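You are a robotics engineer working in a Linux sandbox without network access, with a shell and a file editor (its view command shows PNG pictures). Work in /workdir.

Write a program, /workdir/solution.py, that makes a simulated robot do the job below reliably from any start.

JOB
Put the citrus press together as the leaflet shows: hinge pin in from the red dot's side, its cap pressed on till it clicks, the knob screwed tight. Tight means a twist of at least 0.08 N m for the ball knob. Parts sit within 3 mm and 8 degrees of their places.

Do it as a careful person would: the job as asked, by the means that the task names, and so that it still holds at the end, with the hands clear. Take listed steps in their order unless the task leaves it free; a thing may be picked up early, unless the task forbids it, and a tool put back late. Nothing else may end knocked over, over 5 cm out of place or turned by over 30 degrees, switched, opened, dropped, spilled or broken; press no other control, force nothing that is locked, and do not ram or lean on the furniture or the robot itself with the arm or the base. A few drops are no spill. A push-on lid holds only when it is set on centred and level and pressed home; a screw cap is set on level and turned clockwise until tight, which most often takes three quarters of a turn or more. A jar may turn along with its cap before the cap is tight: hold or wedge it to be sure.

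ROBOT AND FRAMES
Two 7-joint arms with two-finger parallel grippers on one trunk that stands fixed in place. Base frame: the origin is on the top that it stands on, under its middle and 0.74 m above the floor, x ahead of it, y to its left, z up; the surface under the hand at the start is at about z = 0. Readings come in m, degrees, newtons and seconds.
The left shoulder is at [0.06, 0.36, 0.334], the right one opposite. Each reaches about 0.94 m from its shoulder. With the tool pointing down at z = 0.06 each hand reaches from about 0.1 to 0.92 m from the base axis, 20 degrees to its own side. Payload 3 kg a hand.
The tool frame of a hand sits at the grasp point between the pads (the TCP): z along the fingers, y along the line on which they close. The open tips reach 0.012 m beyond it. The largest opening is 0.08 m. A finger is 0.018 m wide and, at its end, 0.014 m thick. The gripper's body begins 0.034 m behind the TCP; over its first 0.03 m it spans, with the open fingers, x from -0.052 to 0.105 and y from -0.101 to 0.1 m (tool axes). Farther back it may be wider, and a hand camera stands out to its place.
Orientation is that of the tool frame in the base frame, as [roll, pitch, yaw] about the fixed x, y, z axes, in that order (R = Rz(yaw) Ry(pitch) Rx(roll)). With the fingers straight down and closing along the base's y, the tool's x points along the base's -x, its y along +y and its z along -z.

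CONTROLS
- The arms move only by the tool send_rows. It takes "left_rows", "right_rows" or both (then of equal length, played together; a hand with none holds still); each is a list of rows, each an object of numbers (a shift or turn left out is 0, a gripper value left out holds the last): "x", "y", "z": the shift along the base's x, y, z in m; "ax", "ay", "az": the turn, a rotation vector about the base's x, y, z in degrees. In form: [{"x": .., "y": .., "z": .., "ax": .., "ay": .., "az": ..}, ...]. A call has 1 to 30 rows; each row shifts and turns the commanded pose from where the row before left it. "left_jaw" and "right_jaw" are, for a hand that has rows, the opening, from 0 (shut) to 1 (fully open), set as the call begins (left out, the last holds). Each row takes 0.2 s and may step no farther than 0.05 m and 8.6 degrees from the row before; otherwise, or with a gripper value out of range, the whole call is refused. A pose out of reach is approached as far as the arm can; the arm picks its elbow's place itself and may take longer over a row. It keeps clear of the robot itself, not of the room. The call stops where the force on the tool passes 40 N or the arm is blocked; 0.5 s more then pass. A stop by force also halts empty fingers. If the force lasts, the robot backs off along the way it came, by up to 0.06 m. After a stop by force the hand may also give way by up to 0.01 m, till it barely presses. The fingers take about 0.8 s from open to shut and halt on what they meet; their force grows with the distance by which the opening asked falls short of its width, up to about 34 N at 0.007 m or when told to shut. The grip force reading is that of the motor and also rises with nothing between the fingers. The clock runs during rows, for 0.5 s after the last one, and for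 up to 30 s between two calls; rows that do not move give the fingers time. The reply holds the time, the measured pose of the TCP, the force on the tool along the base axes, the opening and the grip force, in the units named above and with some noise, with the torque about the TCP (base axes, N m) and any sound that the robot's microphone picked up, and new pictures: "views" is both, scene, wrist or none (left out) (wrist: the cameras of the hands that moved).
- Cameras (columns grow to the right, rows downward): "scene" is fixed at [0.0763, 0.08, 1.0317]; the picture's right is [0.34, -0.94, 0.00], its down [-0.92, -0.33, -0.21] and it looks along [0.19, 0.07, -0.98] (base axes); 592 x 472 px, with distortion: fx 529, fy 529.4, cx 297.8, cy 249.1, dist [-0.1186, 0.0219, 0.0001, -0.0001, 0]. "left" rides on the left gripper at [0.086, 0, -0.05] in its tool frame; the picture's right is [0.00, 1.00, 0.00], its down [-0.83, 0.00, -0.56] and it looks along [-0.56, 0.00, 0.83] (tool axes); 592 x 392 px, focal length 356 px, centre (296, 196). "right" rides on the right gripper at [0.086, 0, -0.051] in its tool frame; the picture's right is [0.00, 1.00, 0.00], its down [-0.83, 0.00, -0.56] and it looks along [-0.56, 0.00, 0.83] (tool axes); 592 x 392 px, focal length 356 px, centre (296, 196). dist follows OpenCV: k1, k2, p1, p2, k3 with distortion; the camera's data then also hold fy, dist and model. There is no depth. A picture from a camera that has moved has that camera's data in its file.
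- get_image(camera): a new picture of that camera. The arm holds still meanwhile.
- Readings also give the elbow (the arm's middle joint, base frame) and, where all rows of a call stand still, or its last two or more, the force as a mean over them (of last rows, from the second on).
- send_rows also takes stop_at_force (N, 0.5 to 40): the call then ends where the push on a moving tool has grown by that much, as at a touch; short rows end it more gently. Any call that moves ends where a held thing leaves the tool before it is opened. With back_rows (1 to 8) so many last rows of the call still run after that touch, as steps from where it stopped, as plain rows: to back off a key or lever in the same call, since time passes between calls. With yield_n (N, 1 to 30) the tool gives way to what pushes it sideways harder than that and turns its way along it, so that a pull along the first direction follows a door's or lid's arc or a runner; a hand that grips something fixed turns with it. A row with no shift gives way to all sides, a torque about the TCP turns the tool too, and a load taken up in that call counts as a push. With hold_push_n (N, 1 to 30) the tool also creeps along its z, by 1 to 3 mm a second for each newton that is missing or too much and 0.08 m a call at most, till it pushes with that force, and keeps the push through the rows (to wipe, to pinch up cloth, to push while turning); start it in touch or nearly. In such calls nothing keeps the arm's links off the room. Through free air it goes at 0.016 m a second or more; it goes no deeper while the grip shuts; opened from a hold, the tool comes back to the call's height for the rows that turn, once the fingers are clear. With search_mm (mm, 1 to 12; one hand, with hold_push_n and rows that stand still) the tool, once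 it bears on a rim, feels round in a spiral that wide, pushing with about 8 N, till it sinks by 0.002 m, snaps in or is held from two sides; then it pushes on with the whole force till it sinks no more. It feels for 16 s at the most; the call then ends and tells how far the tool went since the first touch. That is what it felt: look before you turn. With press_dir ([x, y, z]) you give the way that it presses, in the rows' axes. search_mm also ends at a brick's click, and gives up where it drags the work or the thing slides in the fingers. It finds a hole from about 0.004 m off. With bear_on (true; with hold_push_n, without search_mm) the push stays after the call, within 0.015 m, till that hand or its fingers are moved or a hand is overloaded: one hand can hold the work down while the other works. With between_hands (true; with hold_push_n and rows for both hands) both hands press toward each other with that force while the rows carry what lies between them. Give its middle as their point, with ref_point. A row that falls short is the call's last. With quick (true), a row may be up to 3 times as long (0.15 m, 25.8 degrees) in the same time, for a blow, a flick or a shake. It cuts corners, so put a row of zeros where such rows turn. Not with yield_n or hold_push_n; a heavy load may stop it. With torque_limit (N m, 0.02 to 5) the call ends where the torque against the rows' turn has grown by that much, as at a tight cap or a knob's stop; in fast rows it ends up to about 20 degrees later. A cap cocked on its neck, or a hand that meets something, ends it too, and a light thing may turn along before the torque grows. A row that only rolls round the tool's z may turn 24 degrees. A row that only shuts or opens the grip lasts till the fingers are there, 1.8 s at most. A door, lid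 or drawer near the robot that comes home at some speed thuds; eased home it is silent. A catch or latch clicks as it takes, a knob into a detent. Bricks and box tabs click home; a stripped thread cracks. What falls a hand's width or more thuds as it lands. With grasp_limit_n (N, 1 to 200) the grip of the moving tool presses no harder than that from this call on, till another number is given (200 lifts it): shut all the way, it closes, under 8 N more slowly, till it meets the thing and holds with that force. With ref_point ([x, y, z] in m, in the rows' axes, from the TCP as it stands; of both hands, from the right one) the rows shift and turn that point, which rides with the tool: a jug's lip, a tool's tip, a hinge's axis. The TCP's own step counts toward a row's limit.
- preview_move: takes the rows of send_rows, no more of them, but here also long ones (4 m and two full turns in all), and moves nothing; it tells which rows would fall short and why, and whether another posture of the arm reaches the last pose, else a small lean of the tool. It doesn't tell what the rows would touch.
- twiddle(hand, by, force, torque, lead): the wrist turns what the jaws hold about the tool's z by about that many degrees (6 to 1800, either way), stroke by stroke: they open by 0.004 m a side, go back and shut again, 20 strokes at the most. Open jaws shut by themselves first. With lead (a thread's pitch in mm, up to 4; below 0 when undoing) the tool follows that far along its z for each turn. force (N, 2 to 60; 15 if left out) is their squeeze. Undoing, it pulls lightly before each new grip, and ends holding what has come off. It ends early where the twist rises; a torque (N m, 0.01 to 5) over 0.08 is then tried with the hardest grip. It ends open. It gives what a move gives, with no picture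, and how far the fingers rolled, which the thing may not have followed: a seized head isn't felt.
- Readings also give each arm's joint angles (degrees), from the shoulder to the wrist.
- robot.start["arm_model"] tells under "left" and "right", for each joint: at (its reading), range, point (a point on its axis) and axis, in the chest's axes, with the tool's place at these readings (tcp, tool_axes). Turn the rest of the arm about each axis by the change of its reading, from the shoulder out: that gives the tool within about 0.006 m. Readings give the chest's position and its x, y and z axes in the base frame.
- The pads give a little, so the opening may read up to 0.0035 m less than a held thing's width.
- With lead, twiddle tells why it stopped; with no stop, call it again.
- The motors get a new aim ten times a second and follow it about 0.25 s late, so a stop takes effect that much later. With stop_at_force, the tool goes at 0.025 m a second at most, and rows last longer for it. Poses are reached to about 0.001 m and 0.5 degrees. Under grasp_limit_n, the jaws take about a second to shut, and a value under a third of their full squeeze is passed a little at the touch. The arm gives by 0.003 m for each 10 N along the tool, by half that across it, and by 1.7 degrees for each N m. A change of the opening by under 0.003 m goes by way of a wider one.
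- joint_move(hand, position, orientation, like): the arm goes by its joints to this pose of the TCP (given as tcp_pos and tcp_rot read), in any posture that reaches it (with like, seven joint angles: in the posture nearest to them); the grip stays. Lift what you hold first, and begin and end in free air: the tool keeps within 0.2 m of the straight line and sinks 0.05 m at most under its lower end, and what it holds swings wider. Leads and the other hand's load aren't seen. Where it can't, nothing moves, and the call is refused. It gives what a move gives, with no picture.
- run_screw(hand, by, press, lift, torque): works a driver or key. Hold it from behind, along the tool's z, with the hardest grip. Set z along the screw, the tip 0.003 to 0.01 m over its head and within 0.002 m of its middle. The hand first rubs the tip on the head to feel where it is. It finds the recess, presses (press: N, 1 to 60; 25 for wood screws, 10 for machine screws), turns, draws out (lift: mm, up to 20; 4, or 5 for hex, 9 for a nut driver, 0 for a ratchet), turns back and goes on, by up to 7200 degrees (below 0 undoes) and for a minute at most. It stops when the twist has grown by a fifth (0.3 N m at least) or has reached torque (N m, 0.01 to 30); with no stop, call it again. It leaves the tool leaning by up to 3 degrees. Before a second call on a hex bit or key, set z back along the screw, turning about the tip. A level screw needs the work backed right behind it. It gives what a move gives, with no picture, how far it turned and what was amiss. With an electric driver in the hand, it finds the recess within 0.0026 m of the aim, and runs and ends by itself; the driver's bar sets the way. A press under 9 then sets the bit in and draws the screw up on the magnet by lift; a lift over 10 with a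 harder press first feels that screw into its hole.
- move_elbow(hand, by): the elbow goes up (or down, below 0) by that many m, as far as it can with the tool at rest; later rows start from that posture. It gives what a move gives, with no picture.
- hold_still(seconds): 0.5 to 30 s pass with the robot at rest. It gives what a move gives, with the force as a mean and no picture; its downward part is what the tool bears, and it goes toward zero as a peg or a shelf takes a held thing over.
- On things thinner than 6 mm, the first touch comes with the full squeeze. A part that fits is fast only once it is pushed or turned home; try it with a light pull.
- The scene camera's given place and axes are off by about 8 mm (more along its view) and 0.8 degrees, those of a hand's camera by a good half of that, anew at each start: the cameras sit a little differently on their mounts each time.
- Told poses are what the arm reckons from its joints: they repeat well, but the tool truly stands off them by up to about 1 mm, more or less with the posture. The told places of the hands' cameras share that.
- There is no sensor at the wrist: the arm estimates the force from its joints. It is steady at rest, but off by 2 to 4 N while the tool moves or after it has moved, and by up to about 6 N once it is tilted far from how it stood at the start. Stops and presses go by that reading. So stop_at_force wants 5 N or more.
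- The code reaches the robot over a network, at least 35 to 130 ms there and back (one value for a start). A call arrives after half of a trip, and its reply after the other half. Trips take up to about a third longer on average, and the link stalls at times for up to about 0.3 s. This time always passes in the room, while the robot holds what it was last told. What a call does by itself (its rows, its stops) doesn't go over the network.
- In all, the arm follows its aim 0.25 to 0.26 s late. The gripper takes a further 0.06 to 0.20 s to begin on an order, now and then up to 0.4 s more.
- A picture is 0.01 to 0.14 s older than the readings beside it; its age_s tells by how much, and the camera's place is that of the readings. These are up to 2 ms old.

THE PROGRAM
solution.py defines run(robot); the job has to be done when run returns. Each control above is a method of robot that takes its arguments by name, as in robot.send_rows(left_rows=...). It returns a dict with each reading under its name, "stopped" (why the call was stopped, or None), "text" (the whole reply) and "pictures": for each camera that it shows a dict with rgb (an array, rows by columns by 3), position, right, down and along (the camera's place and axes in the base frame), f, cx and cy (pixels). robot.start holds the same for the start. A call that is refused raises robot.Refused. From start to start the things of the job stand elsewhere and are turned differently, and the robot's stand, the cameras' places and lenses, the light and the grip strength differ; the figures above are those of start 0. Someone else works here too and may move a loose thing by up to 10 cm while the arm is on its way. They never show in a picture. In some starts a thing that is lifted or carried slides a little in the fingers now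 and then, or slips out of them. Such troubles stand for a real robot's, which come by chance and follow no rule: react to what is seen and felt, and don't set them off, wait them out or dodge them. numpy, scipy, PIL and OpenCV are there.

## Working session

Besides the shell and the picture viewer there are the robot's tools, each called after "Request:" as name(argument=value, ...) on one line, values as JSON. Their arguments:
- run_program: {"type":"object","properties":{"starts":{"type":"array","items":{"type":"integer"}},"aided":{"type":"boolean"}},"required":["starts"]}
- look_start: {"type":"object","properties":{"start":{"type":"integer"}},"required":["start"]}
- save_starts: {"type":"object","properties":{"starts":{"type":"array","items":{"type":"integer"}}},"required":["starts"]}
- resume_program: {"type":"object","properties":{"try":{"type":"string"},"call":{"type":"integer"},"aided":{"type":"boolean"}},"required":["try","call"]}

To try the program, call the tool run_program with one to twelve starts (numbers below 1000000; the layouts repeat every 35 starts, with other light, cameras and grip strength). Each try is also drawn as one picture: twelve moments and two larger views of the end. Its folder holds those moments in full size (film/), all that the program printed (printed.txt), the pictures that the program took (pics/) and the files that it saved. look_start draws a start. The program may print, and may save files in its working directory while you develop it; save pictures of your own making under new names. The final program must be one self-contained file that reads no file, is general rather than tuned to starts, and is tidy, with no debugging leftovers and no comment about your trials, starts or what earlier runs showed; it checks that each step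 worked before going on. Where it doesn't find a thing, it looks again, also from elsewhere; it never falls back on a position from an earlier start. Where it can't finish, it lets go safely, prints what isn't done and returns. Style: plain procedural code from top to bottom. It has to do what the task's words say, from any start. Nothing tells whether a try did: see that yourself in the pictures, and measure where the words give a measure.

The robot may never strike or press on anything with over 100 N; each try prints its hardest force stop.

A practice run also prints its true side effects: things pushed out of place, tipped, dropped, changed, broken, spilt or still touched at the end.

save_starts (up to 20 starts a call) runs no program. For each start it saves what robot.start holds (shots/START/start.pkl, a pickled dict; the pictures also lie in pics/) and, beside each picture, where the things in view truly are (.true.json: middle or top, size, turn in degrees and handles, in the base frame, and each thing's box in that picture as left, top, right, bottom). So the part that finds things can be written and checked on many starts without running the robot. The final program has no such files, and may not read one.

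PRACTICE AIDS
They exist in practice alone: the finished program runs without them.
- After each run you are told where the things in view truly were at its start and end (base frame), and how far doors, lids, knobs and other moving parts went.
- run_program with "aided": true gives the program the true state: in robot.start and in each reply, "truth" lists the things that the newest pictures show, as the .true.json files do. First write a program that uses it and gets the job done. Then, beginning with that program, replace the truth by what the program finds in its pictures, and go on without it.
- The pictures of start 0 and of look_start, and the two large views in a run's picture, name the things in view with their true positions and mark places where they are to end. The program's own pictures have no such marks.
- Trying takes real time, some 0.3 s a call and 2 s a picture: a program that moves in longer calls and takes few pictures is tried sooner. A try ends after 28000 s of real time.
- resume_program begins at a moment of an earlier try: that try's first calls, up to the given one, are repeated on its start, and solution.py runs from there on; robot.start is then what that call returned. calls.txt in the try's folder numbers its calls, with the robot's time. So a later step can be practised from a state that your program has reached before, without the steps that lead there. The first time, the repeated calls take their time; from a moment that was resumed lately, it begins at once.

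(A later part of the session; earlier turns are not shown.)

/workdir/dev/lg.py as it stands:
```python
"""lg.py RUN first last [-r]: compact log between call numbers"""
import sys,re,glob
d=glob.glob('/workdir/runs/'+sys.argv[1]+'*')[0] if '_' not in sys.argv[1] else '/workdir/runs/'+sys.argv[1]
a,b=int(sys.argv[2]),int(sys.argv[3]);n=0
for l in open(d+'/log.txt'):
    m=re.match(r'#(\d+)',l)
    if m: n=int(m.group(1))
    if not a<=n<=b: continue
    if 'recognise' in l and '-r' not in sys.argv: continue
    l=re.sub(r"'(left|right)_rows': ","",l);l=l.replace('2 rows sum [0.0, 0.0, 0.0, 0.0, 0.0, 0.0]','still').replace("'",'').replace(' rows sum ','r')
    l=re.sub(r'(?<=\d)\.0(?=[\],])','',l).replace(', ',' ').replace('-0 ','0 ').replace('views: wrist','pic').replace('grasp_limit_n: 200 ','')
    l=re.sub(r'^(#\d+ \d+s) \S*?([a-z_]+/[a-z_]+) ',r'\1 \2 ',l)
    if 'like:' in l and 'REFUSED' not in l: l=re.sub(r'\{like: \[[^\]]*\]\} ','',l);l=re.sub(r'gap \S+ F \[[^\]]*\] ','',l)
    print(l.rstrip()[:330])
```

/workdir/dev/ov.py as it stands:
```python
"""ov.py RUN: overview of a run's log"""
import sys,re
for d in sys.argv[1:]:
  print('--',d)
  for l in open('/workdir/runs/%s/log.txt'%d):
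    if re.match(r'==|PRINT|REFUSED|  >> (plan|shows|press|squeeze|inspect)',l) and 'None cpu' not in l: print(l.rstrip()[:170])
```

View /workdir/runs/041_start28/film.png

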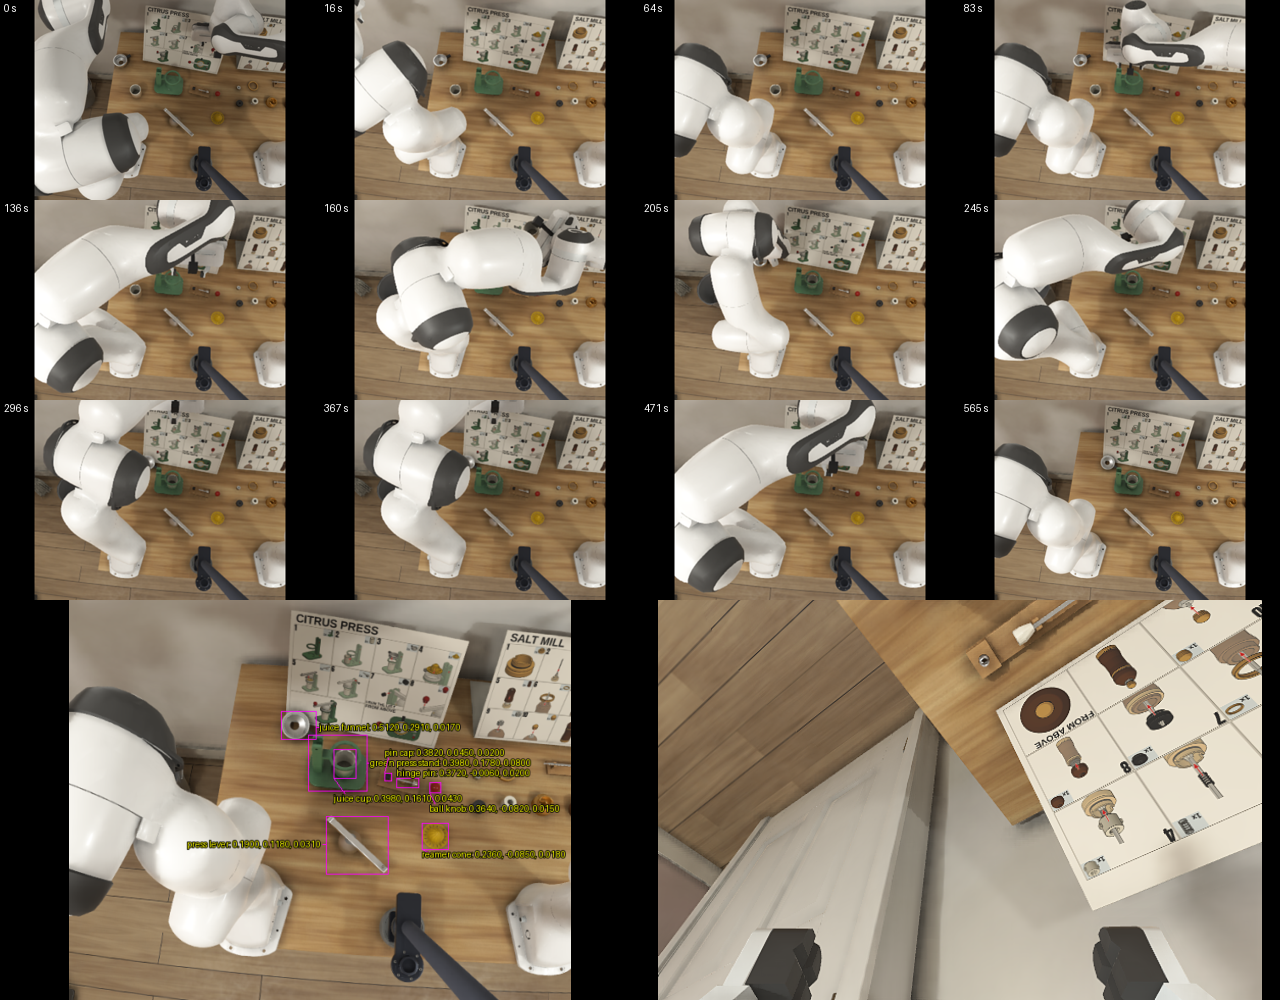

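```bash
cd /workdir/dev && python3 ov.py 041_start29 | sed -n 1,200p | cut -c1-150 | tail -45; python3 lg.py 041_start29 312 319 | cut -c1-200;  python3 lg.py 041_start29 355 445 | grep -v "swing/hop" | cut -c1-230
```

```text
PRINT Trying again, since the knob does not sit in the fingers as it should.
== advance knob checkpoint 373
  >> plan_put knob left mounts=True cost=0.0 tilt=- cpu 0
  >> inspect knob False False cpu 2
PRINT Trying again, since the knob is not in its place.
== advance knob checkpoint 405
  >> inspect knob False False cpu 2
== advance knob checkpoint 423
  >> plan_slide ['knob'] right from [340.0, 118.0, 0.0, 90.0] to [250.0, 148.0, 0.0, 30.0] grasp tilt [-0.0, -1.0, -0.0, -1.0, 0.0, 0.3, -0.3, 0.0, -1
PRINT Trying again, since the right hand was stopped: stopped in row 4 (right hand): the force on the tool passed its limit at 41 N (the readings are 
== advance knob checkpoint 442
  >> plan_slide ['knob'] right from [284.0, 112.0, 0.0, 48.0] to [254.0, 142.0, 0.0, 18.0] grasp tilt [-0.0, -1.0, -0.0, -1.0, 0.0, 0.3, -0.3, 0.0, -1
PRINT Trying again, since the right hand was stopped: stopped in row 2 (right hand): the force on the tool passed its limit at 44 N (the readings are 
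== advance knob checkpoint 458
  >> plan_next knob left mounts=False cost=0.9 tilt=-15 cpu 3
== advance knob checkpoint 488
  >> plan_next knob left mounts=True cost=0.9 tilt=0 cpu 0
PRINT Trying again, since the fingers missed the knob.
== advance knob checkpoint 503
  >> plan_next knob left mounts=True cost=0.9 tilt=0 cpu 0
PRINT Trying again, since the fingers missed the knob.
== advance knob checkpoint 518
  >> plan_next knob left mounts=True cost=0.9 tilt=0 cpu 0
PRINT Trying again, since the fingers missed the knob.
== advance knob checkpoint 532
  >> plan_next knob left mounts=True cost=0.9 tilt=0 cpu 0
PRINT Trying again, since the fingers missed the knob.
== advance knob checkpoint 546
  >> plan_next knob left mounts=True cost=0.9 tilt=0 cpu 0
PRINT Trying again, since the fingers missed the knob.
== advance knob checkpoint 560
  >> plan_next knob left mounts=True cost=1.0 tilt=0 cpu 0
PRINT Trying again, since the fingers missed the knob.
== advance knob checkpoint 574
  >> plan_next knob left mounts=True cost=1.0 tilt=0 cpu 0
PRINT Trying again, since the fingers missed the knob.
== advance knob checkpoint 589
  >> plan_next knob left mounts=True cost=1.0 tilt=0 cpu 0
PRINT Trying again, since the fingers missed the knob.
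== advance knob checkpoint 605
  >> plan_next knob left mounts=True cost=1.0 tilt=0 cpu 0
  >> inspect knob False False cpu 3
PRINT Trying again, since the knob is not in its place.
PRINT Giving up, since a step failed too often.
PRINT Not done: mounting the knob.
#312 590s fetch/jaws l {still left_jaw: 0.0} -> [224.8 -58.6 18] gap 26.2 F [0.2 0.6 0.7]
#313 591s fetch/move l {2r[-0.1 0 10 -0.1 0.1 0]} -> [224.7 -58.3 28.1] gap 26.2 F [-1.3 0.3 0.1]
#314 592s fetch/move l {2r[-0.1 -0.2 45 0 -0.1 0]} -> [224.1 -58.5 73.6] gap 26.2 F [-0.3 -1.2 0.1]
#315 593s look_at_load/look l {still pic} -> [224.3 -58.6 73.5] gap 26.2 F [-0.1 -0.7 0]
   FIT141 check_grip {knob: [0.25 0 0.24 0.01 0.1 0]} {knob: 0.68 points: 49.89}
   FIT142 check_grip {knob: [0.98 -0.01 -0.11 0.04 -1.6 -0]} {knob: 0.75 points: 55.71}
   FIT143 check_grip {knob: [0.94 -0.02 -0.11 0.05 -1.36 0]} {knob: 0.71 points: 51.31}
#316 595s swing/hop l -> [302.9 -107.4 185.8] J [30 6 32 142 -14 18 -74]
#317 596s swing/hop l -> [407.8 11 232.6] J [2 -6 44 143 4 33 -52]  heard: thud thud
#318 597s swing/hop l -> [408 11.2 232.7] J [2 -6 44 143 3 33 -52] stopped (left hand): the held thing left the tool; the commanded pose is now the measured one stopped (left hand): the held thing lef
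PRINT Trying again since the left arm was stopped: stopped (left hand): the held thing left the tool; the commanded pose is now the measured one.
#319 598s regain_free_air/jaws l {still left_jaw: 0.0} -> [408 11.2 232.6] gap 0.0 F [0 -0.5 -1.2]
== advance knob checkpoint 319
#355 668s look_down/look l {still pic} -> [481.7 430.7 410.3] gap 0.0 F [-0.7 -1 0.7]
  >> plan_slide [knob] None cpu 1
  >> plan_next knob left mounts=True cost=1.6 tilt=0 cpu 1
#363 684s fetch/jaws l {still left_jaw: 0.575} -> [414.9 427.9 96.7] gap 45.8 F [-0.1 0 0.4]
#364 685s fetch/look l {still pic} -> [414.9 427.9 96.7] gap 45.8 F [-0.1 0.1 0.4]
   FIT148 locate {knob: [1.05 -1.85 0 0 0 0.58] slack: [0 0 0.04 0 0 -0]} {knob: 0.69 points: 46.23}
#365 686s fetch/move l {1r[-1.7 0.9 -24 0 0.1 0.5]} -> [413.1 428.6 73] gap 45.8 F [-0.4 -0.4 0.7]
#366 687s fetch/look l {still pic} -> [413.1 428.7 72.8] gap 45.8 F [-0.4 -0.6 1]
   FIT149 locate {knob: [0.05 -0.1 0 0 0 0.83] slack: [0 0 0.06 0 0 -0]} {knob: 0.7 points: 55.13}
#367 688s fetch/move l {2r[0 0 -30.1 0 0 0.9]} -> [413.6 428.6 42.8] gap 45.8 F [0.6 0.1 0]
#368 690s fetch/feel l {7r[-0.1 0 -25 0 0 0] stop_at_force: 10} -> [413 428.8 17.7] gap 45.8 F [0.2 -0.5 0.6]
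#369 691s fetch/jaws l {still left_jaw: 0.0} -> [413 428.7 17.7] gap 29.4 F [0.5 -0.3 0.1]
#370 692s fetch/move l {3r[0.1 0 10.1 0 0 0]} -> [413 429 27.9] gap 29.4 F [-0.5 0.2 -0.7]
#371 693s fetch/move l {2r[0.1 -0.1 45 0.1 0 0]} -> [413.2 428.6 73] gap 29.4 F [-0.7 0.3 -1.5]
#372 694s look_at_load/look l {still pic} -> [413.3 428.9 72.9] gap 29.4 F [-0.8 0.5 -1.6]
   FIT150 check_grip {knob: [0.02 0 0.02 0 -0.01 -0]} {knob: 0.23 points: 21.25}
   FIT151 check_grip {knob: [2.2 0 -0.74 0 1.53 -0.01]} {knob: 0.2 points: 19.82}
   FIT152 check_grip {knob: [1.28 0.01 -2.15 0 -4.42 0.01]} {knob: 0.22 points: 20.07}
PRINT Trying again since the knob does not sit in the fingers as it should.
#373 696s regain_free_air/jaws l {still left_jaw: 0.0} -> [413.2 428.9 72.9] gap 29.4 F [-0.4 0.7 -1.9]
== advance knob checkpoint 373
  >> plan_put knob left mounts=True cost=0.0 tilt=- cpu 0
#380 708s look_at_load/look l {still pic} -> [477.3 107.9 246.6] gap 29.4 F [-1.1 1 -0.6]
   FIT153 check_grip {knob: [0.01 0 0 0 0.01 0]} {knob: 0.15 points: 13.95}
   FIT154 check_grip {knob: [3.53 0.02 -1.86 -0.01 7.17 -0]} {knob: 0.29 points: 28.39}
   FIT155 check_grip {knob: [2.63 0 -1.68 0 -2.01 -0]} {knob: 0.21 points: 19.69}
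   FIT156 check_stand {stand: [0.4 0.67 0 0 0 0.09] cup: [-0.64 -0.61 0 0 0 -0] funnel: [-0.27 0.24 -0.02 -0.02 -0.02 0.82] reamer: [0.12 -0.06 0 0 0 -0] lever: [-0.12 0 0 0 0.04 0.17]} {stand: 0.81 cup: 0.77 funnel: 0.84 reamer: 
#381 710s mount/move l {2r[-22.4 13 -20.5 3.6 6.3 0.2]} -> [454.5 121.3 226.7] gap 29.4 F [0.1 0.9 -0.3]
#382 711s look_at_load/look l {still pic} -> [454.4 121.1 226.7] gap 29.4 F [-0.1 1 0]
   FIT157 check_grip {knob: [0.04 0 0 0 0.01 0]} {knob: 0.3 points: 29.55}
   FIT158 check_grip {knob: [2.5 0.01 -0.83 0 7.83 0.01]} {knob: 0.41 points: 42.14}
   FIT159 check_grip {knob: [1.11 -0.02 -0.45 0 3.04 -0.02]} {knob: 0.31 points: 30.85}
   FIT160 check_stand {stand: [0.16 0.02 0 0 0 0.06] cup: [-0.54 -0.63 0 0 0 0] funnel: [-0.34 0.21 0 -0.04 -0.01 0.66] reamer: [0.12 -0.05 0 0 0 -0] lever: [-0.1 0.01 0 0 0.09 0.18] cap: [0.26 -0.01 -0.03 0 0.06 0.04]} {stand: 0.
#383 712s lower_in/move l {2r[-2.3 1.5 -42.2 3.7 6.7 0.1]} -> [452.4 122.2 184.2] gap 29.4 F [0.2 1 0.7]
#384 713s look_at_load/look l {still pic} -> [452.4 122.2 184.5] gap 29.4 F [0 -0.4 0.7]
   FIT161 check_grip {knob: [0.03 0 -0.01 0 0.04 0]} {knob: 0.47 points: 48.3}
   FIT162 check_grip {knob: [0.42 -0.01 -0.27 0 0.49 -0.01]} {knob: 0.45 points: 46.65}
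   FIT163 check_grip {knob: [-0.93 -0.03 -1.36 -0.01 -1.87 -0.04]} {knob: 0.3 points: 29.75}
   FIT164 check_stand {stand: [-0.07 0.1 0 0 0 -0.12] cup: [-0.44 -0.5 0 0 0 -0] funnel: [-0.33 0.06 0 0 -0.04 -0.32] lever: [-0.03 0 0 0 -0.02 0.19] cap: [0.16 -0.01 -0.03 0 -0.01 0.01]} {stand: 0.84 cup: 0.77 funnel: 0.73 reamer
#385 715s lower_in/feel l {3r[-0.3 -0.4 -6.1 0.1 0.1 -0.1] stop_at_force: 10} -> [451.5 121.5 180.4] gap 29.4 F [-3.3 0.5 7]
#386 716s lower_in/move l {1r[0.6 0.2 0 0.1 0.3 -0.2]} -> [451.3 121.7 179.1] gap 28.7 F [-3.3 0.1 5.8]
#387 718s let_go/jaws l {still left_jaw: 0.4875} -> [450.8 121.8 179.1] gap 38.8 F [0.9 -0.8 1.3]
#388 722s mount/screw_knob l {by: 1080 force: 15 torque: 0.16 lead: 1.0} -> [450.8 121.9 178.8] gap 0.0 F [0.8 -1.1 1] the jaws are shut and hold nothing heard: thud fingers rolled: 0.0 strokes: 0 stopped: the jaws are shut and ho
#389 724s mount/screw_knob l {by: 1080 force: 15 torque: 0.16 lead: 1.0} -> [450.8 121.9 178.8] gap 0.0 F [0.7 -0.8 1.1] the jaws are shut and hold nothing fingers rolled: 0.0 strokes: 0 stopped: the jaws are shut and hold nothing
#390 726s mount/screw_knob l {by: 1080 force: 15 torque: 0.16 lead: 1.0} -> [450.8 121.9 178.8] gap 0.0 F [0.4 -0.6 1.1] the jaws are shut and hold nothing fingers rolled: 0.0 strokes: 0 stopped: the jaws are shut and hold nothing
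#391 728s mount/screw_knob l {by: 1080 force: 15 torque: 0.16 lead: 1.0} -> [450.8 121.9 178.8] gap 0.0 F [0.6 -0.4 0.7] the jaws are shut and hold nothing fingers rolled: 0.0 strokes: 0 stopped: the jaws are shut and hold nothing
#392 730s mount/screw_knob l {by: 1080 force: 15 torque: 0.16 lead: 1.0} -> [450.8 121.9 178.8] gap 0.0 F [0.3 -0.2 0.7] the jaws are shut and hold nothing fingers rolled: 0.0 strokes: 0 stopped: the jaws are shut and hold nothing
#393 731s back_out/move l {4r[0 0 55 0 0 0]} -> [450.8 121.4 234.4] gap 0.0 F [-0.5 0.3 0.6]
#394 732s mount/look l {still pic} -> [450.8 121.3 234.2] gap 0.0 F [-0.4 0.1 0.3]
   FIT165 check_stand {stand: [0.09 0.12 0 0 0 -0.03] cup: [-0.53 -0.61 0 0 0 -0] funnel: [-0.33 0.21 0 -0.03 -0.01 0.54] reamer: [0.12 -0.04 0 0 0 -0] lever: [-0.06 0.04 0 -0.02 0.06 -0.27] pin: [0.34 0 0 0 0.01 -0.01] cap: [0.32
#398 741s look_at_stand/look l {still pic} -> [326.6 118.3 234.7] gap 0.0 F [-0.2 -0.9 -0.2]
   FIT166 check_stand {stand: [-0.02 -0.91 0 0 0 0.03] funnel: [-0.35 0.01 0 0.01 -0.01 0.07] reamer: [0.08 0.05 -0.01 0 0 0] lever: [0.12 0.1 0 0 0.03 -0.25] pin: [0.53 0.01 0 0 0 0.01] cap: [0.26 0 0 0 -0.01 0]} {stand: 0.85 cup
#400 745s look_at_stand/look l {still pic} -> [339.8 130.7 235.1] gap 0.0 F [-0.2 0.4 -0.4]
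   FIT167 check_stand {stand: [0.15 -0.14 0 0 0 -0.12] cup: [-0.65 -0.12 0 0 0 -0] funnel: [-0.2 -0.17 -0.01 0.02 -0.03 0.24] reamer: [0.07 0.17 0 0 0 0] lever: [0.43 0 0 0 0.26 -0.08] pin: [0.54 0 0 0 0 -0.01] cap: [0.54 -0.01 -0
#402 750s look_at_stand/look l {still pic} -> [340.1 106.3 235] gap 0.0 F [-1.4 -0.3 1]
   FIT168 check_stand {stand: [-0.09 -0.37 0 0 0 0.18] funnel: [-0.52 -0.14 0.02 0.02 -0.02 0.34] reamer: [0.01 0.11 0 0 0 0] lever: [0.03 0.03 0 0 -0.15 -0.3] pin: [0.3 0 0 0 0 -0.01] cap: [0.17 0.01 0 0 -0.01 -0.01] knob: [-0.09
#405 759s look_at_stand/look l {still pic} -> [394.8 118.3 226] gap 0.0 F [-1.6 0.2 0.6]
   FIT169 check_stand {stand: [-0.15 0.38 0 0 0 -0.14] cup: [-0.24 0.23 0 0 0 -0] funnel: [-0.34 0.06 0 -0.01 0 0.73] reamer: [0.05 -0.05 0 0 0 0] lever: [0.26 -0.1 -0.01 0 0.02 -0.09] knob: [0.52 -0.07 -0.41 0.02 0.02 0]} {stand:
  >> inspect knob False False cpu 2
PRINT Trying again since the knob is not in its place.
== advance knob checkpoint 405
#408 765s look_down/look l {still pic} -> [421.4 117.8 410.5] gap 0.0 F [-0.8 -0.7 -0.4]
#411 770s look_at_stand/look l {still pic} -> [328.2 118.1 235.6] gap 0.0 F [-0.8 -0.7 0.3]
   FIT170 check_stand {stand: [-0.28 -0.21 0 0 0 -0.02] funnel: [-0.36 0 0 0.02 0 0.12] reamer: [0.12 0.06 -0.01 0 0 0] lever: [0.15 0.08 0 0 0.03 -0.22] pin: [0.51 0 0 0 0 0] cap: [0.31 0 0 0 -0.01 -0.01]} {stand: 0.86 cup: 0 fun
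#413 774s look_at_stand/look l {still pic} -> [339.8 129.8 235.1] gap 0.0 F [0.1 -0.4 -0.6]
   FIT171 check_stand {stand: [0.2 -0.12 0 0 0 0.02] cup: [-0.56 -0.17 0 0 0 -0] funnel: [-0.2 -0.15 0 0.02 -0.04 0.25] reamer: [0.1 0.13 0 0 0 0] lever: [0.43 -0.01 0 0 0.3 -0.09] pin: [0.57 0 0 0 0 0.01] cap: [0.55 -0.01 0 0 -0.
#415 779s look_at_stand/look l {still pic} -> [340.3 106.2 235.1] gap 0.0 F [-1.4 -0.4 -1.2]
   FIT172 check_stand {stand: [0.19 -0.05 0 0 0 0.08] funnel: [-0.48 -0.11 0.02 0.03 -0.01 0.39] reamer: [-0.02 0.1 0 0 0 0] lever: [-0.05 0 0 0 -0.15 -0.37] pin: [0.35 0 0 0 0 0] cap: [0.17 0.01 0 0 -0.02 0] knob: [-0.35 -0.12 0.
#418 788s look_at_stand/look l {still pic} -> [394.3 118.8 225.9] gap 0.0 F [-0.8 0.1 -0.2]
   FIT173 check_stand {stand: [-0.03 0.34 0 0 0 -0.03] cup: [-0.14 0.28 0 0 0 0] funnel: [-0.3 0.12 -0.01 -0.02 0 0.8] reamer: [-0.02 -0.03 -0.01 0 0 -0] lever: [0.27 -0.08 0 0 0.03 -0.19] knob: [0.21 -0.18 -0.23 0.05 0.01 0]} {st
  >> inspect knob False False cpu 2
#421 795s look_down/look l {still pic} -> [261.5 -60 410.3] gap 0.0 F [-0.8 -1.7 0.3]
#423 798s look_down/look l {still pic} -> [481.3 139.9 410.5] gap 0.0 F [-1.5 -1.1 -0.2]
== advance knob checkpoint 423
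#426 803s look_down/look l {still pic} -> [421.3 118.1 410.7] gap 0.0 F [-0.6 -1.2 0.2]
  >> plan_slide [knob] right from [340 118 0 90] to [250 148 0 30] grasp tilt [0 -1 0 -1 0 0.3 -0.3 0 -1] cpu 5
#433 822s slide_stand/jaws r {still right_jaw: 0.95} -> [418 117.9 214] gap 75.6 F [-1.2 -2.4 2.8]
#434 823s slide_stand/look r {still pic} -> [418 117.9 214] gap 75.6 F [-1.2 -2.2 2.5]
   FIT174 check_stand {stand: [-1.14 -0.65 0 0 0 -0.03] cup: [-0.68 -0.78 0 0 0 -0] funnel: [-0.34 0.16 0.01 -0.03 -0.04 0.38] reamer: [0.06 -0.01 0 0 0 0] lever: [0.43 -0.03 0 0 -0.01 -0.2] pin: [0.47 0 0 0 0.01 -0.01] cap: [0.42
#435 825s slide_stand/move r {6r[-119.4 -2.3 -25 0 -0.1 -0.1]} -> [297.9 115.8 188.8] gap 75.6 F [-0.5 -1.5 0.5]
#436 828s slide_stand/feel r {10r[-9.8 0 -36.7 0 0 0.1] stop_at_force: 10} -> [288.4 115.7 152.2] gap 75.6 F [-0.5 -1 1.8]
#437 834s slide_stand/jaws r {still right_jaw: 0.0} -> [288.2 116.1 152.2] gap 58.8 F [-0.7 0.1 1.2]
#438 835s slide_stand/move r {4r[-21.3 21.4 0 -0.1 0 -14.9]} -> [269.2 133.5 155.9] gap 58.8 F [0.6 -15 11.5]
#439 836s slide_stand/move r {4r[-20 24.2 -3.7 1.7 -0.5 -14.6]} -> [248.5 156.3 157.2] gap 58.8 F [-1.4 -20.3 23.4]
#440 838s slide_stand/move r {4r[-14 20.1 -5 1.4 -0.3 -15.2]} -> [239.6 166.9 157.6] gap 73.1 F [-0.6 -1.4 0.4] stopped in row 4 (right hand): the force on the tool passed its limit at 41 N (the readings are from after the stop); 
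#441 838s slide_stand/jaws r {still right_jaw: 0.95} -> [241.1 166.7 158] gap 76.3 F [0 -1.5 0.1]
PRINT Trying again since the right hand was stopped: stopped in row 4 (right hand): the force on the tool passed its limit at 41 N (the readings are from after the stop); the commanded pose is now the measured one.
#442 840s back_out/move r {4r[12.7 -7.5 53.8 0.5 -0.3 0.2]} -> [253.3 159 211.9] gap 76.3 F [-0.3 0.2 0.9]
== advance knob checkpoint 442
#445 846s look_down/look r {still pic} -> [364.3 131.5 410.4] gap 76.3 F [-1.7 -1.7 -1.2]
  >> plan_slide [knob] right from [284 112 0 48] to [254 142 0 18] grasp tilt [0 -1 0 -1 0 0.3 -0.3 0 -1] cpu 3
```

```bash
cd /workdir/runs && ls | tr '\n' ' ' | cut -c1-1500; echo; for d in 031_* 033_* 040_* 041_*; do if [ -f $d/log.txt ]; then grep -n -i -E "thud|left the tool|left the fingers|slipped|fell out|does not sit" $d/log.txt | head -4 | cut -c1-60 | sed "s/^/$d /"; fi; done; ls 041_start27 | grep -v -E "^v_|^cp_"
```

```text
003_start5 004_start0 005_start28 006_start0 007_start0 008_start0 008_start2 008_start5 009_start2 009_start5 010_start5 011_start2 012_start1 012_start12 012_start15 012_start2 012_start22 012_start24 012_start28 012_start33 012_start4 012_start5 012_start6 012_start9 013_start4 014_start12 015_start12 016_start12 017_start12 018_start12 019_start12 020_start12 021_start32 022_start32 023_start32 024_start32 025_start32 026_start32 027_start32 028_start12 029_start12 030_start12 031_start0 031_start1 031_start2 031_start3 031_start6 031_start7 032_start0 032_start1 032_start2 032_start3 032_start4 032_start5 032_start6 032_start7 033_start1 033_start10 033_start11 033_start12 033_start14 033_start2 033_start4 033_start5 033_start6 033_start7 033_start8 033_start9 034_start34 035_start34 036_start34 037_start34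 038_start34 039_start14 040_start15 040_start16 040_start17 040_start18 040_start19 040_start20 040_start21 040_start22 040_start23 040_start24 040_start25 040_start26 041_start27 041_start28 041_start29 041_start30 041_start31 041_start33 

031_start3 376:#196 394s fetch/look_at_load/look l {'left_rows': '2 row
031_start3 377:PRINT Trying again, since the pin does not sit in the fi
033_start11 499:#262 513s advance/set_down/move l {'left_rows': '5 rows 
033_start11 500:PRINT Trying again, since the left hand was stopped: sto
033_start11 561:#293 567s advance/set_down/move r {'right_rows': '5 rows
033_start11 562:PRINT Trying again, since the right hand was stopped: st
033_start2 376:PRINT Trying again, since the lever does not sit in the 
033_start2 385:PRINT Trying again, since the lever does not sit in the 
033_start2 393:PRINT Trying again, since the lever does not sit in the 
033_start2 402:PRINT Trying again, since the lever does not sit in the 
033_start4 264:#147 342s fetch/look_at_load/look l {'left_rows': '2 row
033_start4 265:PRINT Trying again, since the funnel does not sit in the
033_start7 237:#126 266s fetch/look_at_load/look l {'left_rows': '2 row
033_start7 238:PRINT Trying again, since the funnel does not sit in the
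033_start8 404:PRINT Trying again, since the reamer does not sit in the
040_start23 303:PRINT Trying again, since the reamer does not sit in the
040_start25 990:#598 1308s advance/set_out/swing/hop l {'like': [45.0, -
040_start25 991:PRINT Trying again, since the left arm was stopped: stop
041_start27 376:#190 399s deliver/set_out/swing/hop l {'like': [-8.0, -3
041_start27 377:#191 400s deliver/set_out/swing/hop l {'like': [4.0, -35
041_start27 378:PRINT Trying again, since the left arm was stopped: stop
041_start28 190:#90 210s deliver/set_out/swing/hop l {'like': [6.0, -17.
041_start28 191:PRINT Trying again, since the left arm was stopped: stop
041_start29 582:#317 596s deliver/set_out/swing/hop l {'like': [1.0, -6.
041_start29 583:#318 597s deliver/set_out/swing/hop l {'like': [-26.0, -
041_start29 584:PRINT Trying again, since the left arm was stopped: stop
041_start29 659:PRINT Trying again, since the knob does not sit in the f
calls.txt
film
film.png
fits.pkl
log.txt
pics
printed.txt
solution.py
views.pkl
```

```bash
cd /workdir/dev && python3 lg.py 041_start30 322 357 | grep -v "swing/hop" | cut -c1-250; python3 ov.py 041_start30 041_start31 041_start33 | cut -c1-130 | grep -v "^=="
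```

```text
#322 626s fetch/move r {2r[0 0.1 -30.1 0 0 -0.8]} -> [280 156 43.3] gap 46.6 F [-0.4 1.9 1]
#323 628s fetch/feel r {7r[0 0.1 -25.1 0 0 0] stop_at_force: 10} -> [280 156.4 18] gap 46.6 F [0.3 1.3 2.2]
#324 629s fetch/jaws r {still right_jaw: 0.0} -> [280 156.4 18.1] gap 26.2 F [0.2 1.7 2.5]
#325 630s fetch/move r {3r[0 -0.1 10 0 0 0.1]} -> [279.9 156.2 27.5] gap 26.2 F [-1.7 2.2 0.8]
#326 631s fetch/move r {2r[0.1 0 45.2 0 0 0.1]} -> [280 155.7 72.6] gap 26.2 F [-0.4 1.8 0.6]
#327 632s look_at_load/look r {still pic} -> [280 155.9 72.6] gap 26.2 F [-0.1 1.9 1.1]
   FIT142 check_grip {knob: [0.17 0 0.16 0 0.02 -0]} {knob: 0.6 points: 48.88}
   FIT143 check_grip {knob: [1.93 -0.03 -1.16 -0.03 -2.07 -0]} {knob: 0.76 points: 61.79}
   FIT144 check_grip {knob: [1.94 -0.03 -1.17 -0.03 -2.09 -0]} {knob: 0.76 points: 61.79}
#332 640s look_at_load/look r {still pic} -> [395.7 -36.6 246.5] gap 26.2 F [-0.9 2.3 2]
   FIT145 check_grip {knob: [-0.01 0 -0.01 -0.01 0.02 -0]} {knob: 0.83 points: 66.98}
   FIT146 check_grip {knob: [-0.17 0.01 0.1 -0.06 0.38 -0.01]} {knob: 0.82 points: 66.71}
   FIT147 check_grip {knob: [-0.16 0.01 0.08 -0.05 0.44 -0.01]} {knob: 0.82 points: 66.37}
   FIT148 check_stand {stand: [0.03 0.98 0 0 0 0.02] cup: [0.16 0.46 0 0 0 -0] funnel: [0.07 0.21 -0.02 -0.03 0.01 -0.4] reamer: [0.08 -0.05 0 0 0 0] lever: [0.16 -0.04 0 0.01 0.06 0.25] cap: [0.35 0 -0.01 0 -0.01 -0]} {stand: 0.77 cup: 0.85 funnel: 
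#333 642s mount/move r {2r[10.6 21.2 -19.9 -1.8 0.9 0]} -> [406.5 -15.2 226.4] gap 26.2 F [0.9 1.6 0.2]
#334 643s look_at_load/look r {still pic} -> [406.3 -15.5 226.4] gap 26.2 F [0.2 1.3 -0.1]
   FIT149 check_grip {knob: [-0.01 0 0.01 -0.01 0 -0]} {knob: 0.8 points: 64.37}
   FIT150 check_grip {knob: [-0.17 0 0.11 -0.07 0.32 -0.01]} {knob: 0.79 points: 64.08}
   FIT151 check_grip {knob: [-0.15 0 0.12 -0.07 0.16 -0]} {knob: 0.82 points: 65.37}
   FIT152 check_stand {stand: [0.08 -0.35 0 0 0 -0.01] cup: [0.06 0.42 0 0 0 -0] funnel: [0.08 0.23 -0.02 -0.03 0.02 -0.38] reamer: [0.11 -0.07 0 0 0 0] lever: [0.13 -0.07 -0.01 0 0.03 0.32] cap: [0.07 -0.01 -0.01 0 -0.01 0]} {stand: 0.73 cup: 0.87 f
#335 644s lower_in/move r {2r[-0.1 -0.4 -41.9 -0.1 0.1 0.1]} -> [406.2 -16.2 184.8] gap 26.2 F [-1 1.1 0.4]
#336 645s look_at_load/look r {still pic} -> [406.2 -16.1 185.1] gap 26.2 F [-0.4 0.8 0]
   FIT153 check_grip {knob: [-0.01 0 -0.01 0 0.06 0]} {knob: 0.81 points: 65.37}
   FIT154 check_grip {knob: [-0.2 0.01 0.07 0.02 0.96 0]} {knob: 0.79 points: 63.2}
   FIT155 check_grip {knob: [-0.21 0.01 0.07 0.02 1.01 0]} {knob: 0.79 points: 63.21}
   FIT156 check_stand {stand: [0 0.06 0 0 0 0] cup: [0.2 0.17 0 0 0 -0] funnel: [0.1 0.2 -0.01 -0.05 0 -0.61] reamer: [0.2 -0.07 -0.01 0 -0.01 0] lever: [0.17 -0.01 0 0 -0.05 0.36]} {stand: 0.8 cup: 0.8 funnel: 0.83 reamer: 0.33 lever: 0.63 pin: 0 ca
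#337 647s lower_in/feel r {3r[0 0.4 -6.1 0.1 -0.2 0] stop_at_force: 10} -> [406.4 -15.3 182.6] gap 26.2 F [-2.1 -2 8.8]
PRINT Trying again since the knob stopped 4 mm from its place.
#338 648s regain_free_air/jaws r {still right_jaw: 0.0} -> [406 -16.1 180.3] gap 26.2 F [-0.8 -1.3 5.7]
#339 650s back_out/move r {8r[-11 -21.2 64 1.8 -0.4 -0.1]} -> [395 -36.5 242.3] gap 26.2 F [1.4 1.4 1.6]
== advance knob checkpoint 339
  >> plan_put knob right mounts=True cost=0.0 tilt=- cpu 0
#342 656s look_at_load/look r {still pic} -> [395.6 -3.2 247.2] gap 26.2 F [-0.7 2.1 1.1]
   FIT157 check_grip {knob: [0.17 0.01 0.11 0 0.17 0]} {knob: 0.7 points: 55.62}
   FIT158 check_grip {knob: [0.07 -0.02 -0.12 -0.04 4.48 -0.01]} {knob: 0.7 points: 57.81}
   FIT159 check_grip {knob: [0.08 -0.02 -0.13 -0.03 4.46 -0.01]} {knob: 0.71 points: 59.43}
   FIT160 check_stand {stand: [0.2 -1.04 0 0 0 -0.26] funnel: [0.25 -0.06 -0.01 0.01 0.01 -0.1] reamer: [0 -0.3 0 0 0 0] lever: [-0.42 0.02 -0.01 0.01 -0.07 0.06]} {stand: 0.92 cup: 0 funnel: 0.94 reamer: 0.83 lever: 0.74 pin: 0 cap: 0 points: 441.71
#343 658s mount/move r {2r[9.4 -16.8 -20.8 -0.2 -0.1 -0.3]} -> [404.7 -19.5 226.1] gap 26.2 F [-0.1 0.8 0.3]
#344 658s look_at_load/look r {still pic} -> [404.6 -19.4 226.4] gap 26.2 F [-0.4 0.7 0.2]
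   FIT161 check_grip {knob: [0.04 0 -0.03 0 0.14 0]} {knob: 0.69 points: 56.08}
   FIT162 check_grip {knob: [-0.12 -0.02 -0.2 -0.03 4.17 -0.01]} {knob: 0.73 points: 60.06}
   FIT163 check_grip {knob: [-0.12 -0.02 -0.2 -0.03 4.13 -0.01]} {knob: 0.73 points: 60.06}
   FIT164 check_stand {stand: [-0.5 0.33 0 0 0 0.2] funnel: [-0.01 0.12 0 0 0 -0.17] reamer: [0.07 -0.02 0 0 0 0] lever: [-0.46 0.01 -0.01 0.01 0.1 0.06]} {stand: 0.67 cup: 0 funnel: 0.89 reamer: 0.59 lever: 0.68 pin: 0 cap: 0 points: 338.72}
#345 660s lower_in/move r {2r[0.2 0.1 -41.9 -0.1 0.1 0.3]} -> [405 -19.8 185] gap 26.2 F [-0.2 2.9 1.9]
#346 661s look_at_load/look r {still pic} -> [405 -19.9 184.7] gap 26.2 F [0.2 2.9 1.3]
   FIT165 check_grip {knob: [0.03 0 -0.04 0.01 0.13 0]} {knob: 0.72 points: 58.5}
   FIT166 check_grip {knob: [-0.14 -0.04 -0.12 0.05 3.31 -0.02]} {knob: 0.74 points: 60.75}
   FIT167 check_grip {knob: [-0.13 -0.04 -0.13 0.04 3.32 -0.02]} {knob: 0.74 points: 60.75}
   FIT168 check_stand {stand: [0.13 -0.01 0 0 0 -0.02] funnel: [-0.04 0.19 0.01 -0.01 0 -0.14] reamer: [0.04 -0.05 0 0 0 -0] lever: [0.11 0 0 0.01 -0.57 -0.32]} {stand: 0.59 cup: 0 funnel: 0.93 reamer: 0.54 lever: 0.7 pin: 0 cap: 0 points: 612.68}
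#347 662s lower_in/feel r {3r[-0.5 0 -6.2 -0.1 -0.8 -0.4] stop_at_force: 10} -> [405 -19.5 179.9] gap 26.2 F [-0.4 0.7 4.8]
#348 664s lower_in/move r {2r[0.9 0 1 0 0.6 0.3]} -> [405.1 -19.6 180.1] gap 26.2 F [-0.4 2.3 3.4]
#349 665s let_go/jaws r {still right_jaw: 0.4875} -> [405.1 -19.6 180] gap 39.1 F [-0.4 2.5 2.5]
#350 726s mount/screw_knob r {by: 1080 force: 15 torque: 0.16 lead: 1.0} -> [405.7 -18.2 176.2] gap 41.3 F [0.5 0.6 1.2]  fingers rolled: 900.0 strokes: 6
#351 787s mount/screw_knob r {by: 1080 force: 15 torque: 0.16 lead: 1.0} -> [405.7 -18.6 172.4] gap 41.3 F [-1.4 0.3 1.2]  fingers rolled: 890.0 strokes: 6
#352 832s mount/screw_knob r {by: 1080 force: 15 torque: 0.16 lead: 1.0} -> [406.5 -18.2 170.6] gap 41.0 F [-0.9 3.4 3.2] the twist at the wrist rose to the torque asked for fingers rolled: 365.0 strokes: 5 stopped: the twist at the wrist rose to the
#353 834s back_out/move r {4r[0 0 55 0 0 0]} -> [406 -18.2 225.5] gap 41.0 F [1.3 2 1.4]
#354 835s mount/look r {still pic} -> [406.1 -18.1 225.6] gap 41.0 F [1.1 1.7 1.5]
   FIT169 check_stand {stand: [-0.39 0.8 0 0 0 0.25] cup: [0.16 0.39 0 0 0 -0] funnel: [0.19 0.17 -0.02 -0.02 0 -0.49] reamer: [0.01 -0.04 -0.01 0 0 -0] lever: [0.73 0 0 -0.01 0.1 0.52] cap: [0.46 0 0 0 0 -0] knob: [1.39 -0.44 0.51 0 0.06 0]} {stand:
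  >> inspect knob True [[-0.2 -0.4 0.5] [0 0 -0.5]] cpu 0
PRINT The citrus press is put together.
-- 041_start30
  >> plan_slide ['cup'] right from [397.0, 132.0, -0.0, 92.0] to [397.0, 102.0, -0.0, 2.0] grasp tilt [-0.0, -1.0, -0.0, -1.0, 0.0
  >> plan_next cup left mounts=True cost=5.2 tilt=60 cpu 1
  >> inspect cup True [[0.2, 0.6, -0.0], [-0.0, -0.0, 0.0]] cpu 0
  >> plan_next funnel left mounts=True cost=3.1 tilt=15 cpu 0
  >> inspect funnel True [[-0.0, 0.1, -0.0], [0.0, -0.0, -0.4]] cpu 0
  >> plan_next reamer left mounts=True cost=0.5 tilt=0 cpu 0
  >> inspect reamer True [[-0.0, 0.1, 0.0], [-0.0, 0.0, 0.0]] cpu 0
  >> plan_next lever right mounts=True cost=2.8 tilt=0 cpu 0
  >> inspect lever True [[0.5, 0.4, -0.0], [0.2, 0.2, -0.1]] cpu 0
  >> plan_next pin right mounts=True cost=3.3 tilt=0 cpu 1
  >> inspect pin True [[0.3, 0.0, 0.0], [0.0, -0.0, -0.0]] cpu 0
  >> plan_next cap right mounts=False cost=6.8 tilt=0 cpu 10
  >> plan_next cap right mounts=True cost=7.1 tilt=15 cpu 2
  >> press_together True snap cpu 0
  >> inspect cap True [[-0.1, -0.0, -0.0], [0.0, -0.0, -0.0]] cpu 0
  >> plan_next knob right mounts=True cost=0.8 tilt=0 cpu 0
PRINT Trying again, since the knob stopped 4 mm from its place.
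  >> plan_put knob right mounts=True cost=0.0 tilt=- cpu 0
  >> inspect knob True [[-0.2, -0.4, 0.5], [0.0, -0.0, -0.5]] cpu 0
PRINT The citrus press is put together.
-- 041_start31
  >> plan_next cup left mounts=True cost=5.2 tilt=60 cpu 1
  >> inspect cup True [[-0.6, -0.2, 0.0], [-0.0, -0.0, 0.0]] cpu 0
  >> plan_next funnel right mounts=True cost=3.2 tilt=0 cpu 0
  >> inspect funnel True [[-0.3, 0.0, 0.0], [-0.0, -0.0, 0.5]] cpu 0
  >> plan_next reamer left mounts=True cost=0.6 tilt=0 cpu 0
  >> inspect reamer True [[-0.2, 0.1, 0.0], [-0.0, 0.0, 0.0]] cpu 0
  >> plan_next lever right mounts=False cost=1.5 tilt=15 cpu 1
  >> plan_next lever right mounts=True cost=1.5 tilt=15 cpu 0
  >> inspect lever True [[-0.6, 0.3, 0.1], [0.2, -0.1, -0.1]] cpu 0
  >> plan_next pin left mounts=True cost=3.2 tilt=0 cpu 1
  >> inspect pin True [[0.2, 0.0, 0.0], [-0.0, -0.0, -0.0]] cpu 0
  >> plan_next cap left mounts=False cost=4.7 tilt=0 cpu 13
  >> plan_next cap left mounts=True cost=4.7 tilt=15 cpu 4
  >> press_together True snap cpu 0
  >> inspect cap True [[0.2, 0.0, -0.0], [0.0, -0.0, -0.0]] cpu 1
  >> plan_next knob right mounts=True cost=1.0 tilt=0 cpu 1
  >> inspect knob True [[-0.7, -0.3, 0.5], [0.1, -0.2, -0.1]] cpu 0
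PRINT The citrus press is put together.
-- 041_start33
  >> plan_next cup left mounts=True cost=6.7 tilt=60 cpu 1
  >> inspect cup True [[0.0, -0.2, 0.0], [0.0, -0.0, -0.0]] cpu 0
  >> plan_next funnel left mounts=True cost=7.2 tilt=15 cpu 0
  >> inspect funnel True [[0.2, -0.3, 0.0], [0.1, 0.0, 0.2]] cpu 0
  >> plan_next reamer right mounts=False cost=2.1 tilt=-30 cpu 6
  >> plan_next reamer right mounts=True cost=2.1 tilt=30 cpu 1
  >> inspect reamer True [[0.1, -0.5, 0.0], [0.0, -0.0, 0.0]] cpu 0
  >> plan_slide ['lever', 'pin', 'cap', 'knob'] left from [398.0, 375.0, 0.0, -93.0] to [428.0, 255.0, 0.0, 177.0] grasp tilt [-1.
  >> plan_next lever left mounts=True cost=2.2 tilt=0 cpu 0
  >> inspect lever True [[-0.1, -0.2, 0.0], [0.3, -0.0, 0.1]] cpu 0
  >> plan_next pin right mounts=True cost=3.6 tilt=15 cpu 1
  >> inspect pin True [[0.6, 0.0, 0.0], [0.0, -0.0, 0.0]] cpu 0
  >> plan_slide ['cap'] left from [428.0, 255.0, 1.0, 176.0] to [398.0, 405.0, 1.0, -154.0] grasp tilt [-0.0, -1.0, -0.0, -0.5, 0.
  >> plan_next cap right mounts=False cost=5.6 tilt=0 cpu 15
  >> plan_next cap left mounts=True cost=5.6 tilt=30 cpu 3
  >> press_together True snap cpu 0
  >> inspect cap True [[0.5, -0.0, 0.0], [0.0, -0.0, -0.0]] cpu 0
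  >> plan_next knob left mounts=True cost=3.0 tilt=0 cpu 1
  >> inspect knob True [[0.5, -0.4, 0.6], [0.0, -0.0, -0.3]] cpu 0
PRINT The citrus press is put together.
```

```bash
cd /workdir/dev && python3 - <<'E'
import cv2,numpy as np
def L(r,n): return cv2.imread('/workdir/runs/%s/v_%d.png'%(r,n))
a=[L('041_start29',355),L('041_start29',364),L('041_start29',372),L('041_start27',306),L('041_start27',309),L('041_start28',123)]
cv2.imwrite('m1.png',np.vstack([np.hstack(a[:3]),np.hstack(a[3:])]))
E
python3 lg.py 041_start29 330 356 -r | grep "recognise knob"; python3 lg.py 041_start29 460 503 -r | grep -E "recognise knob|locate|jaws|check_grip" | cut -c1-160; python3 lg.py 041_start27 208 306 -r | grep "recognise lever"
```

```text
  >> recognise knob 0.56 [412 430 0 -0] cpu 0
  >> recognise knob 0.70 [412 431 0 -0] cpu 0
  >> recognise knob 0.58 [412 431 0 -0] cpu 0
  >> recognise knob 0.74 [412 431 0 -0] cpu 0
  >> recognise knob 0.78 [462 140 0 0] cpu 0
#470 900s fetch/jaws l {still left_jaw: 0.575} -> [437 140.4 93.9] gap 45.8 F [-0.6 -0.8 0.5]
   FIT177 locate {knob: [-4.19 0.11 0 0 0 4.96] slack: [0.07 0 0.21 0 0 -0]} {knob: 0.72 points: 51.59}
   FIT178 locate {knob: [0.83 -0.22 0 0 0 -1.95] slack: [0.07 0 0.28 0 0 0]} {knob: 0.72 points: 63.21}
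#476 908s fetch/jaws l {still left_jaw: 0.0} -> [458.3 140.5 19.2] gap 29.7 F [0.7 0.7 1.5]
   FIT179 check_grip {knob: [-0.03 0 -0.05 0 0 0]} {knob: 0.19 points: 19.32}
   FIT180 check_grip {knob: [4.68 0 -1.44 0 2.4 0]} {knob: 0.41 points: 43.72}
   FIT181 check_grip {knob: [1.32 -0.01 -1.23 0 -2.22 0]} {knob: 0.26 points: 26.48}
   FIT182 check_grip {knob: [0.05 0 0.02 0 -0.01 -0]} {knob: 0.44 points: 46.77}
   FIT183 check_grip {knob: [0.29 -0.05 -0.26 0.02 -1.07 -0.06]} {knob: 0.4 points: 42.88}
   FIT184 check_grip {knob: [0.28 -0.04 -0.26 0.02 -1.14 -0.06]} {knob: 0.43 points: 45.66}
#487 927s let_go/jaws l {still left_jaw: 0.4875} -> [386.9 138.5 19.8] gap 38.5 F [-0.6 -0.2 0.4]
  >> recognise knob 0.79 [384 141 0 -45] cpu 0
#495 944s fetch/jaws l {still left_jaw: 0.575} -> [388.2 142.4 97.4] gap 45.5 F [0.1 0.4 0.1]
   FIT185 locate {knob: [0.44 1.24 0 0 0 -0.96] slack: [0 0 -0.08 0 0 0]} {knob: 0.62 points: 41.68}
   FIT186 locate {knob: [-0.06 0.54 0 0 0 -0.71] slack: [0 0 -0.02 0 0 0]} {knob: 0.63 points: 50.09}
#501 951s fetch/jaws l {still left_jaw: 0.0} -> [385.9 142.4 18.1] gap 31.1 F [-0.6 1 0.1]
#502 952s fetch/jaws l {still left_jaw: 0.575} -> [385.9 142.4 18] gap 46.2 F [-0.5 0.7 0]
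  >> recognise lever 0.24 [439 -244 0 5] cpu 1
  >> recognise lever 0.32 [455 -295 0 -3] cpu 1
  >> recognise lever 0.40 [445 545 0 67] cpu 1
  >> recognise lever 0.32 [435 546 0 -113] cpu 1
  >> recognise lever 0.38 [436 574 0 -114] cpu 1
  >> recognise lever 0.53 [451 566 0 66] cpu 1
  >> recognise lever 0.49 [442 574 0 66] cpu 1
  >> recognise lever 0.30 [461 -241 0 -4] cpu 1
  >> recognise lever 0.24 [338 -502 0 0] cpu 1
  >> recognise lever 0.24 [454 -306 0 -180] cpu 1
  >> recognise lever 0.24 [440 -244 0 5] cpu 1
  >> recognise lever 0.30 [459 -249 0 -4] cpu 2
  >> recognise lever 0.39 [435 549 0 -113] cpu 1
  >> recognise lever 0.31 [436 546 0 -113] cpu 1
  >> recognise lever 0.36 [432 576 0 -114] cpu 1
  >> recognise lever 0.54 [450 567 0 66] cpu 1
  >> recognise lever 0.58 [452 570 0 66] cpu 1
  >> recognise lever 0.46 [449 555 0 -113] cpu 1
  >> recognise lever 0.64 [452 570 0 66] cpu 1
```

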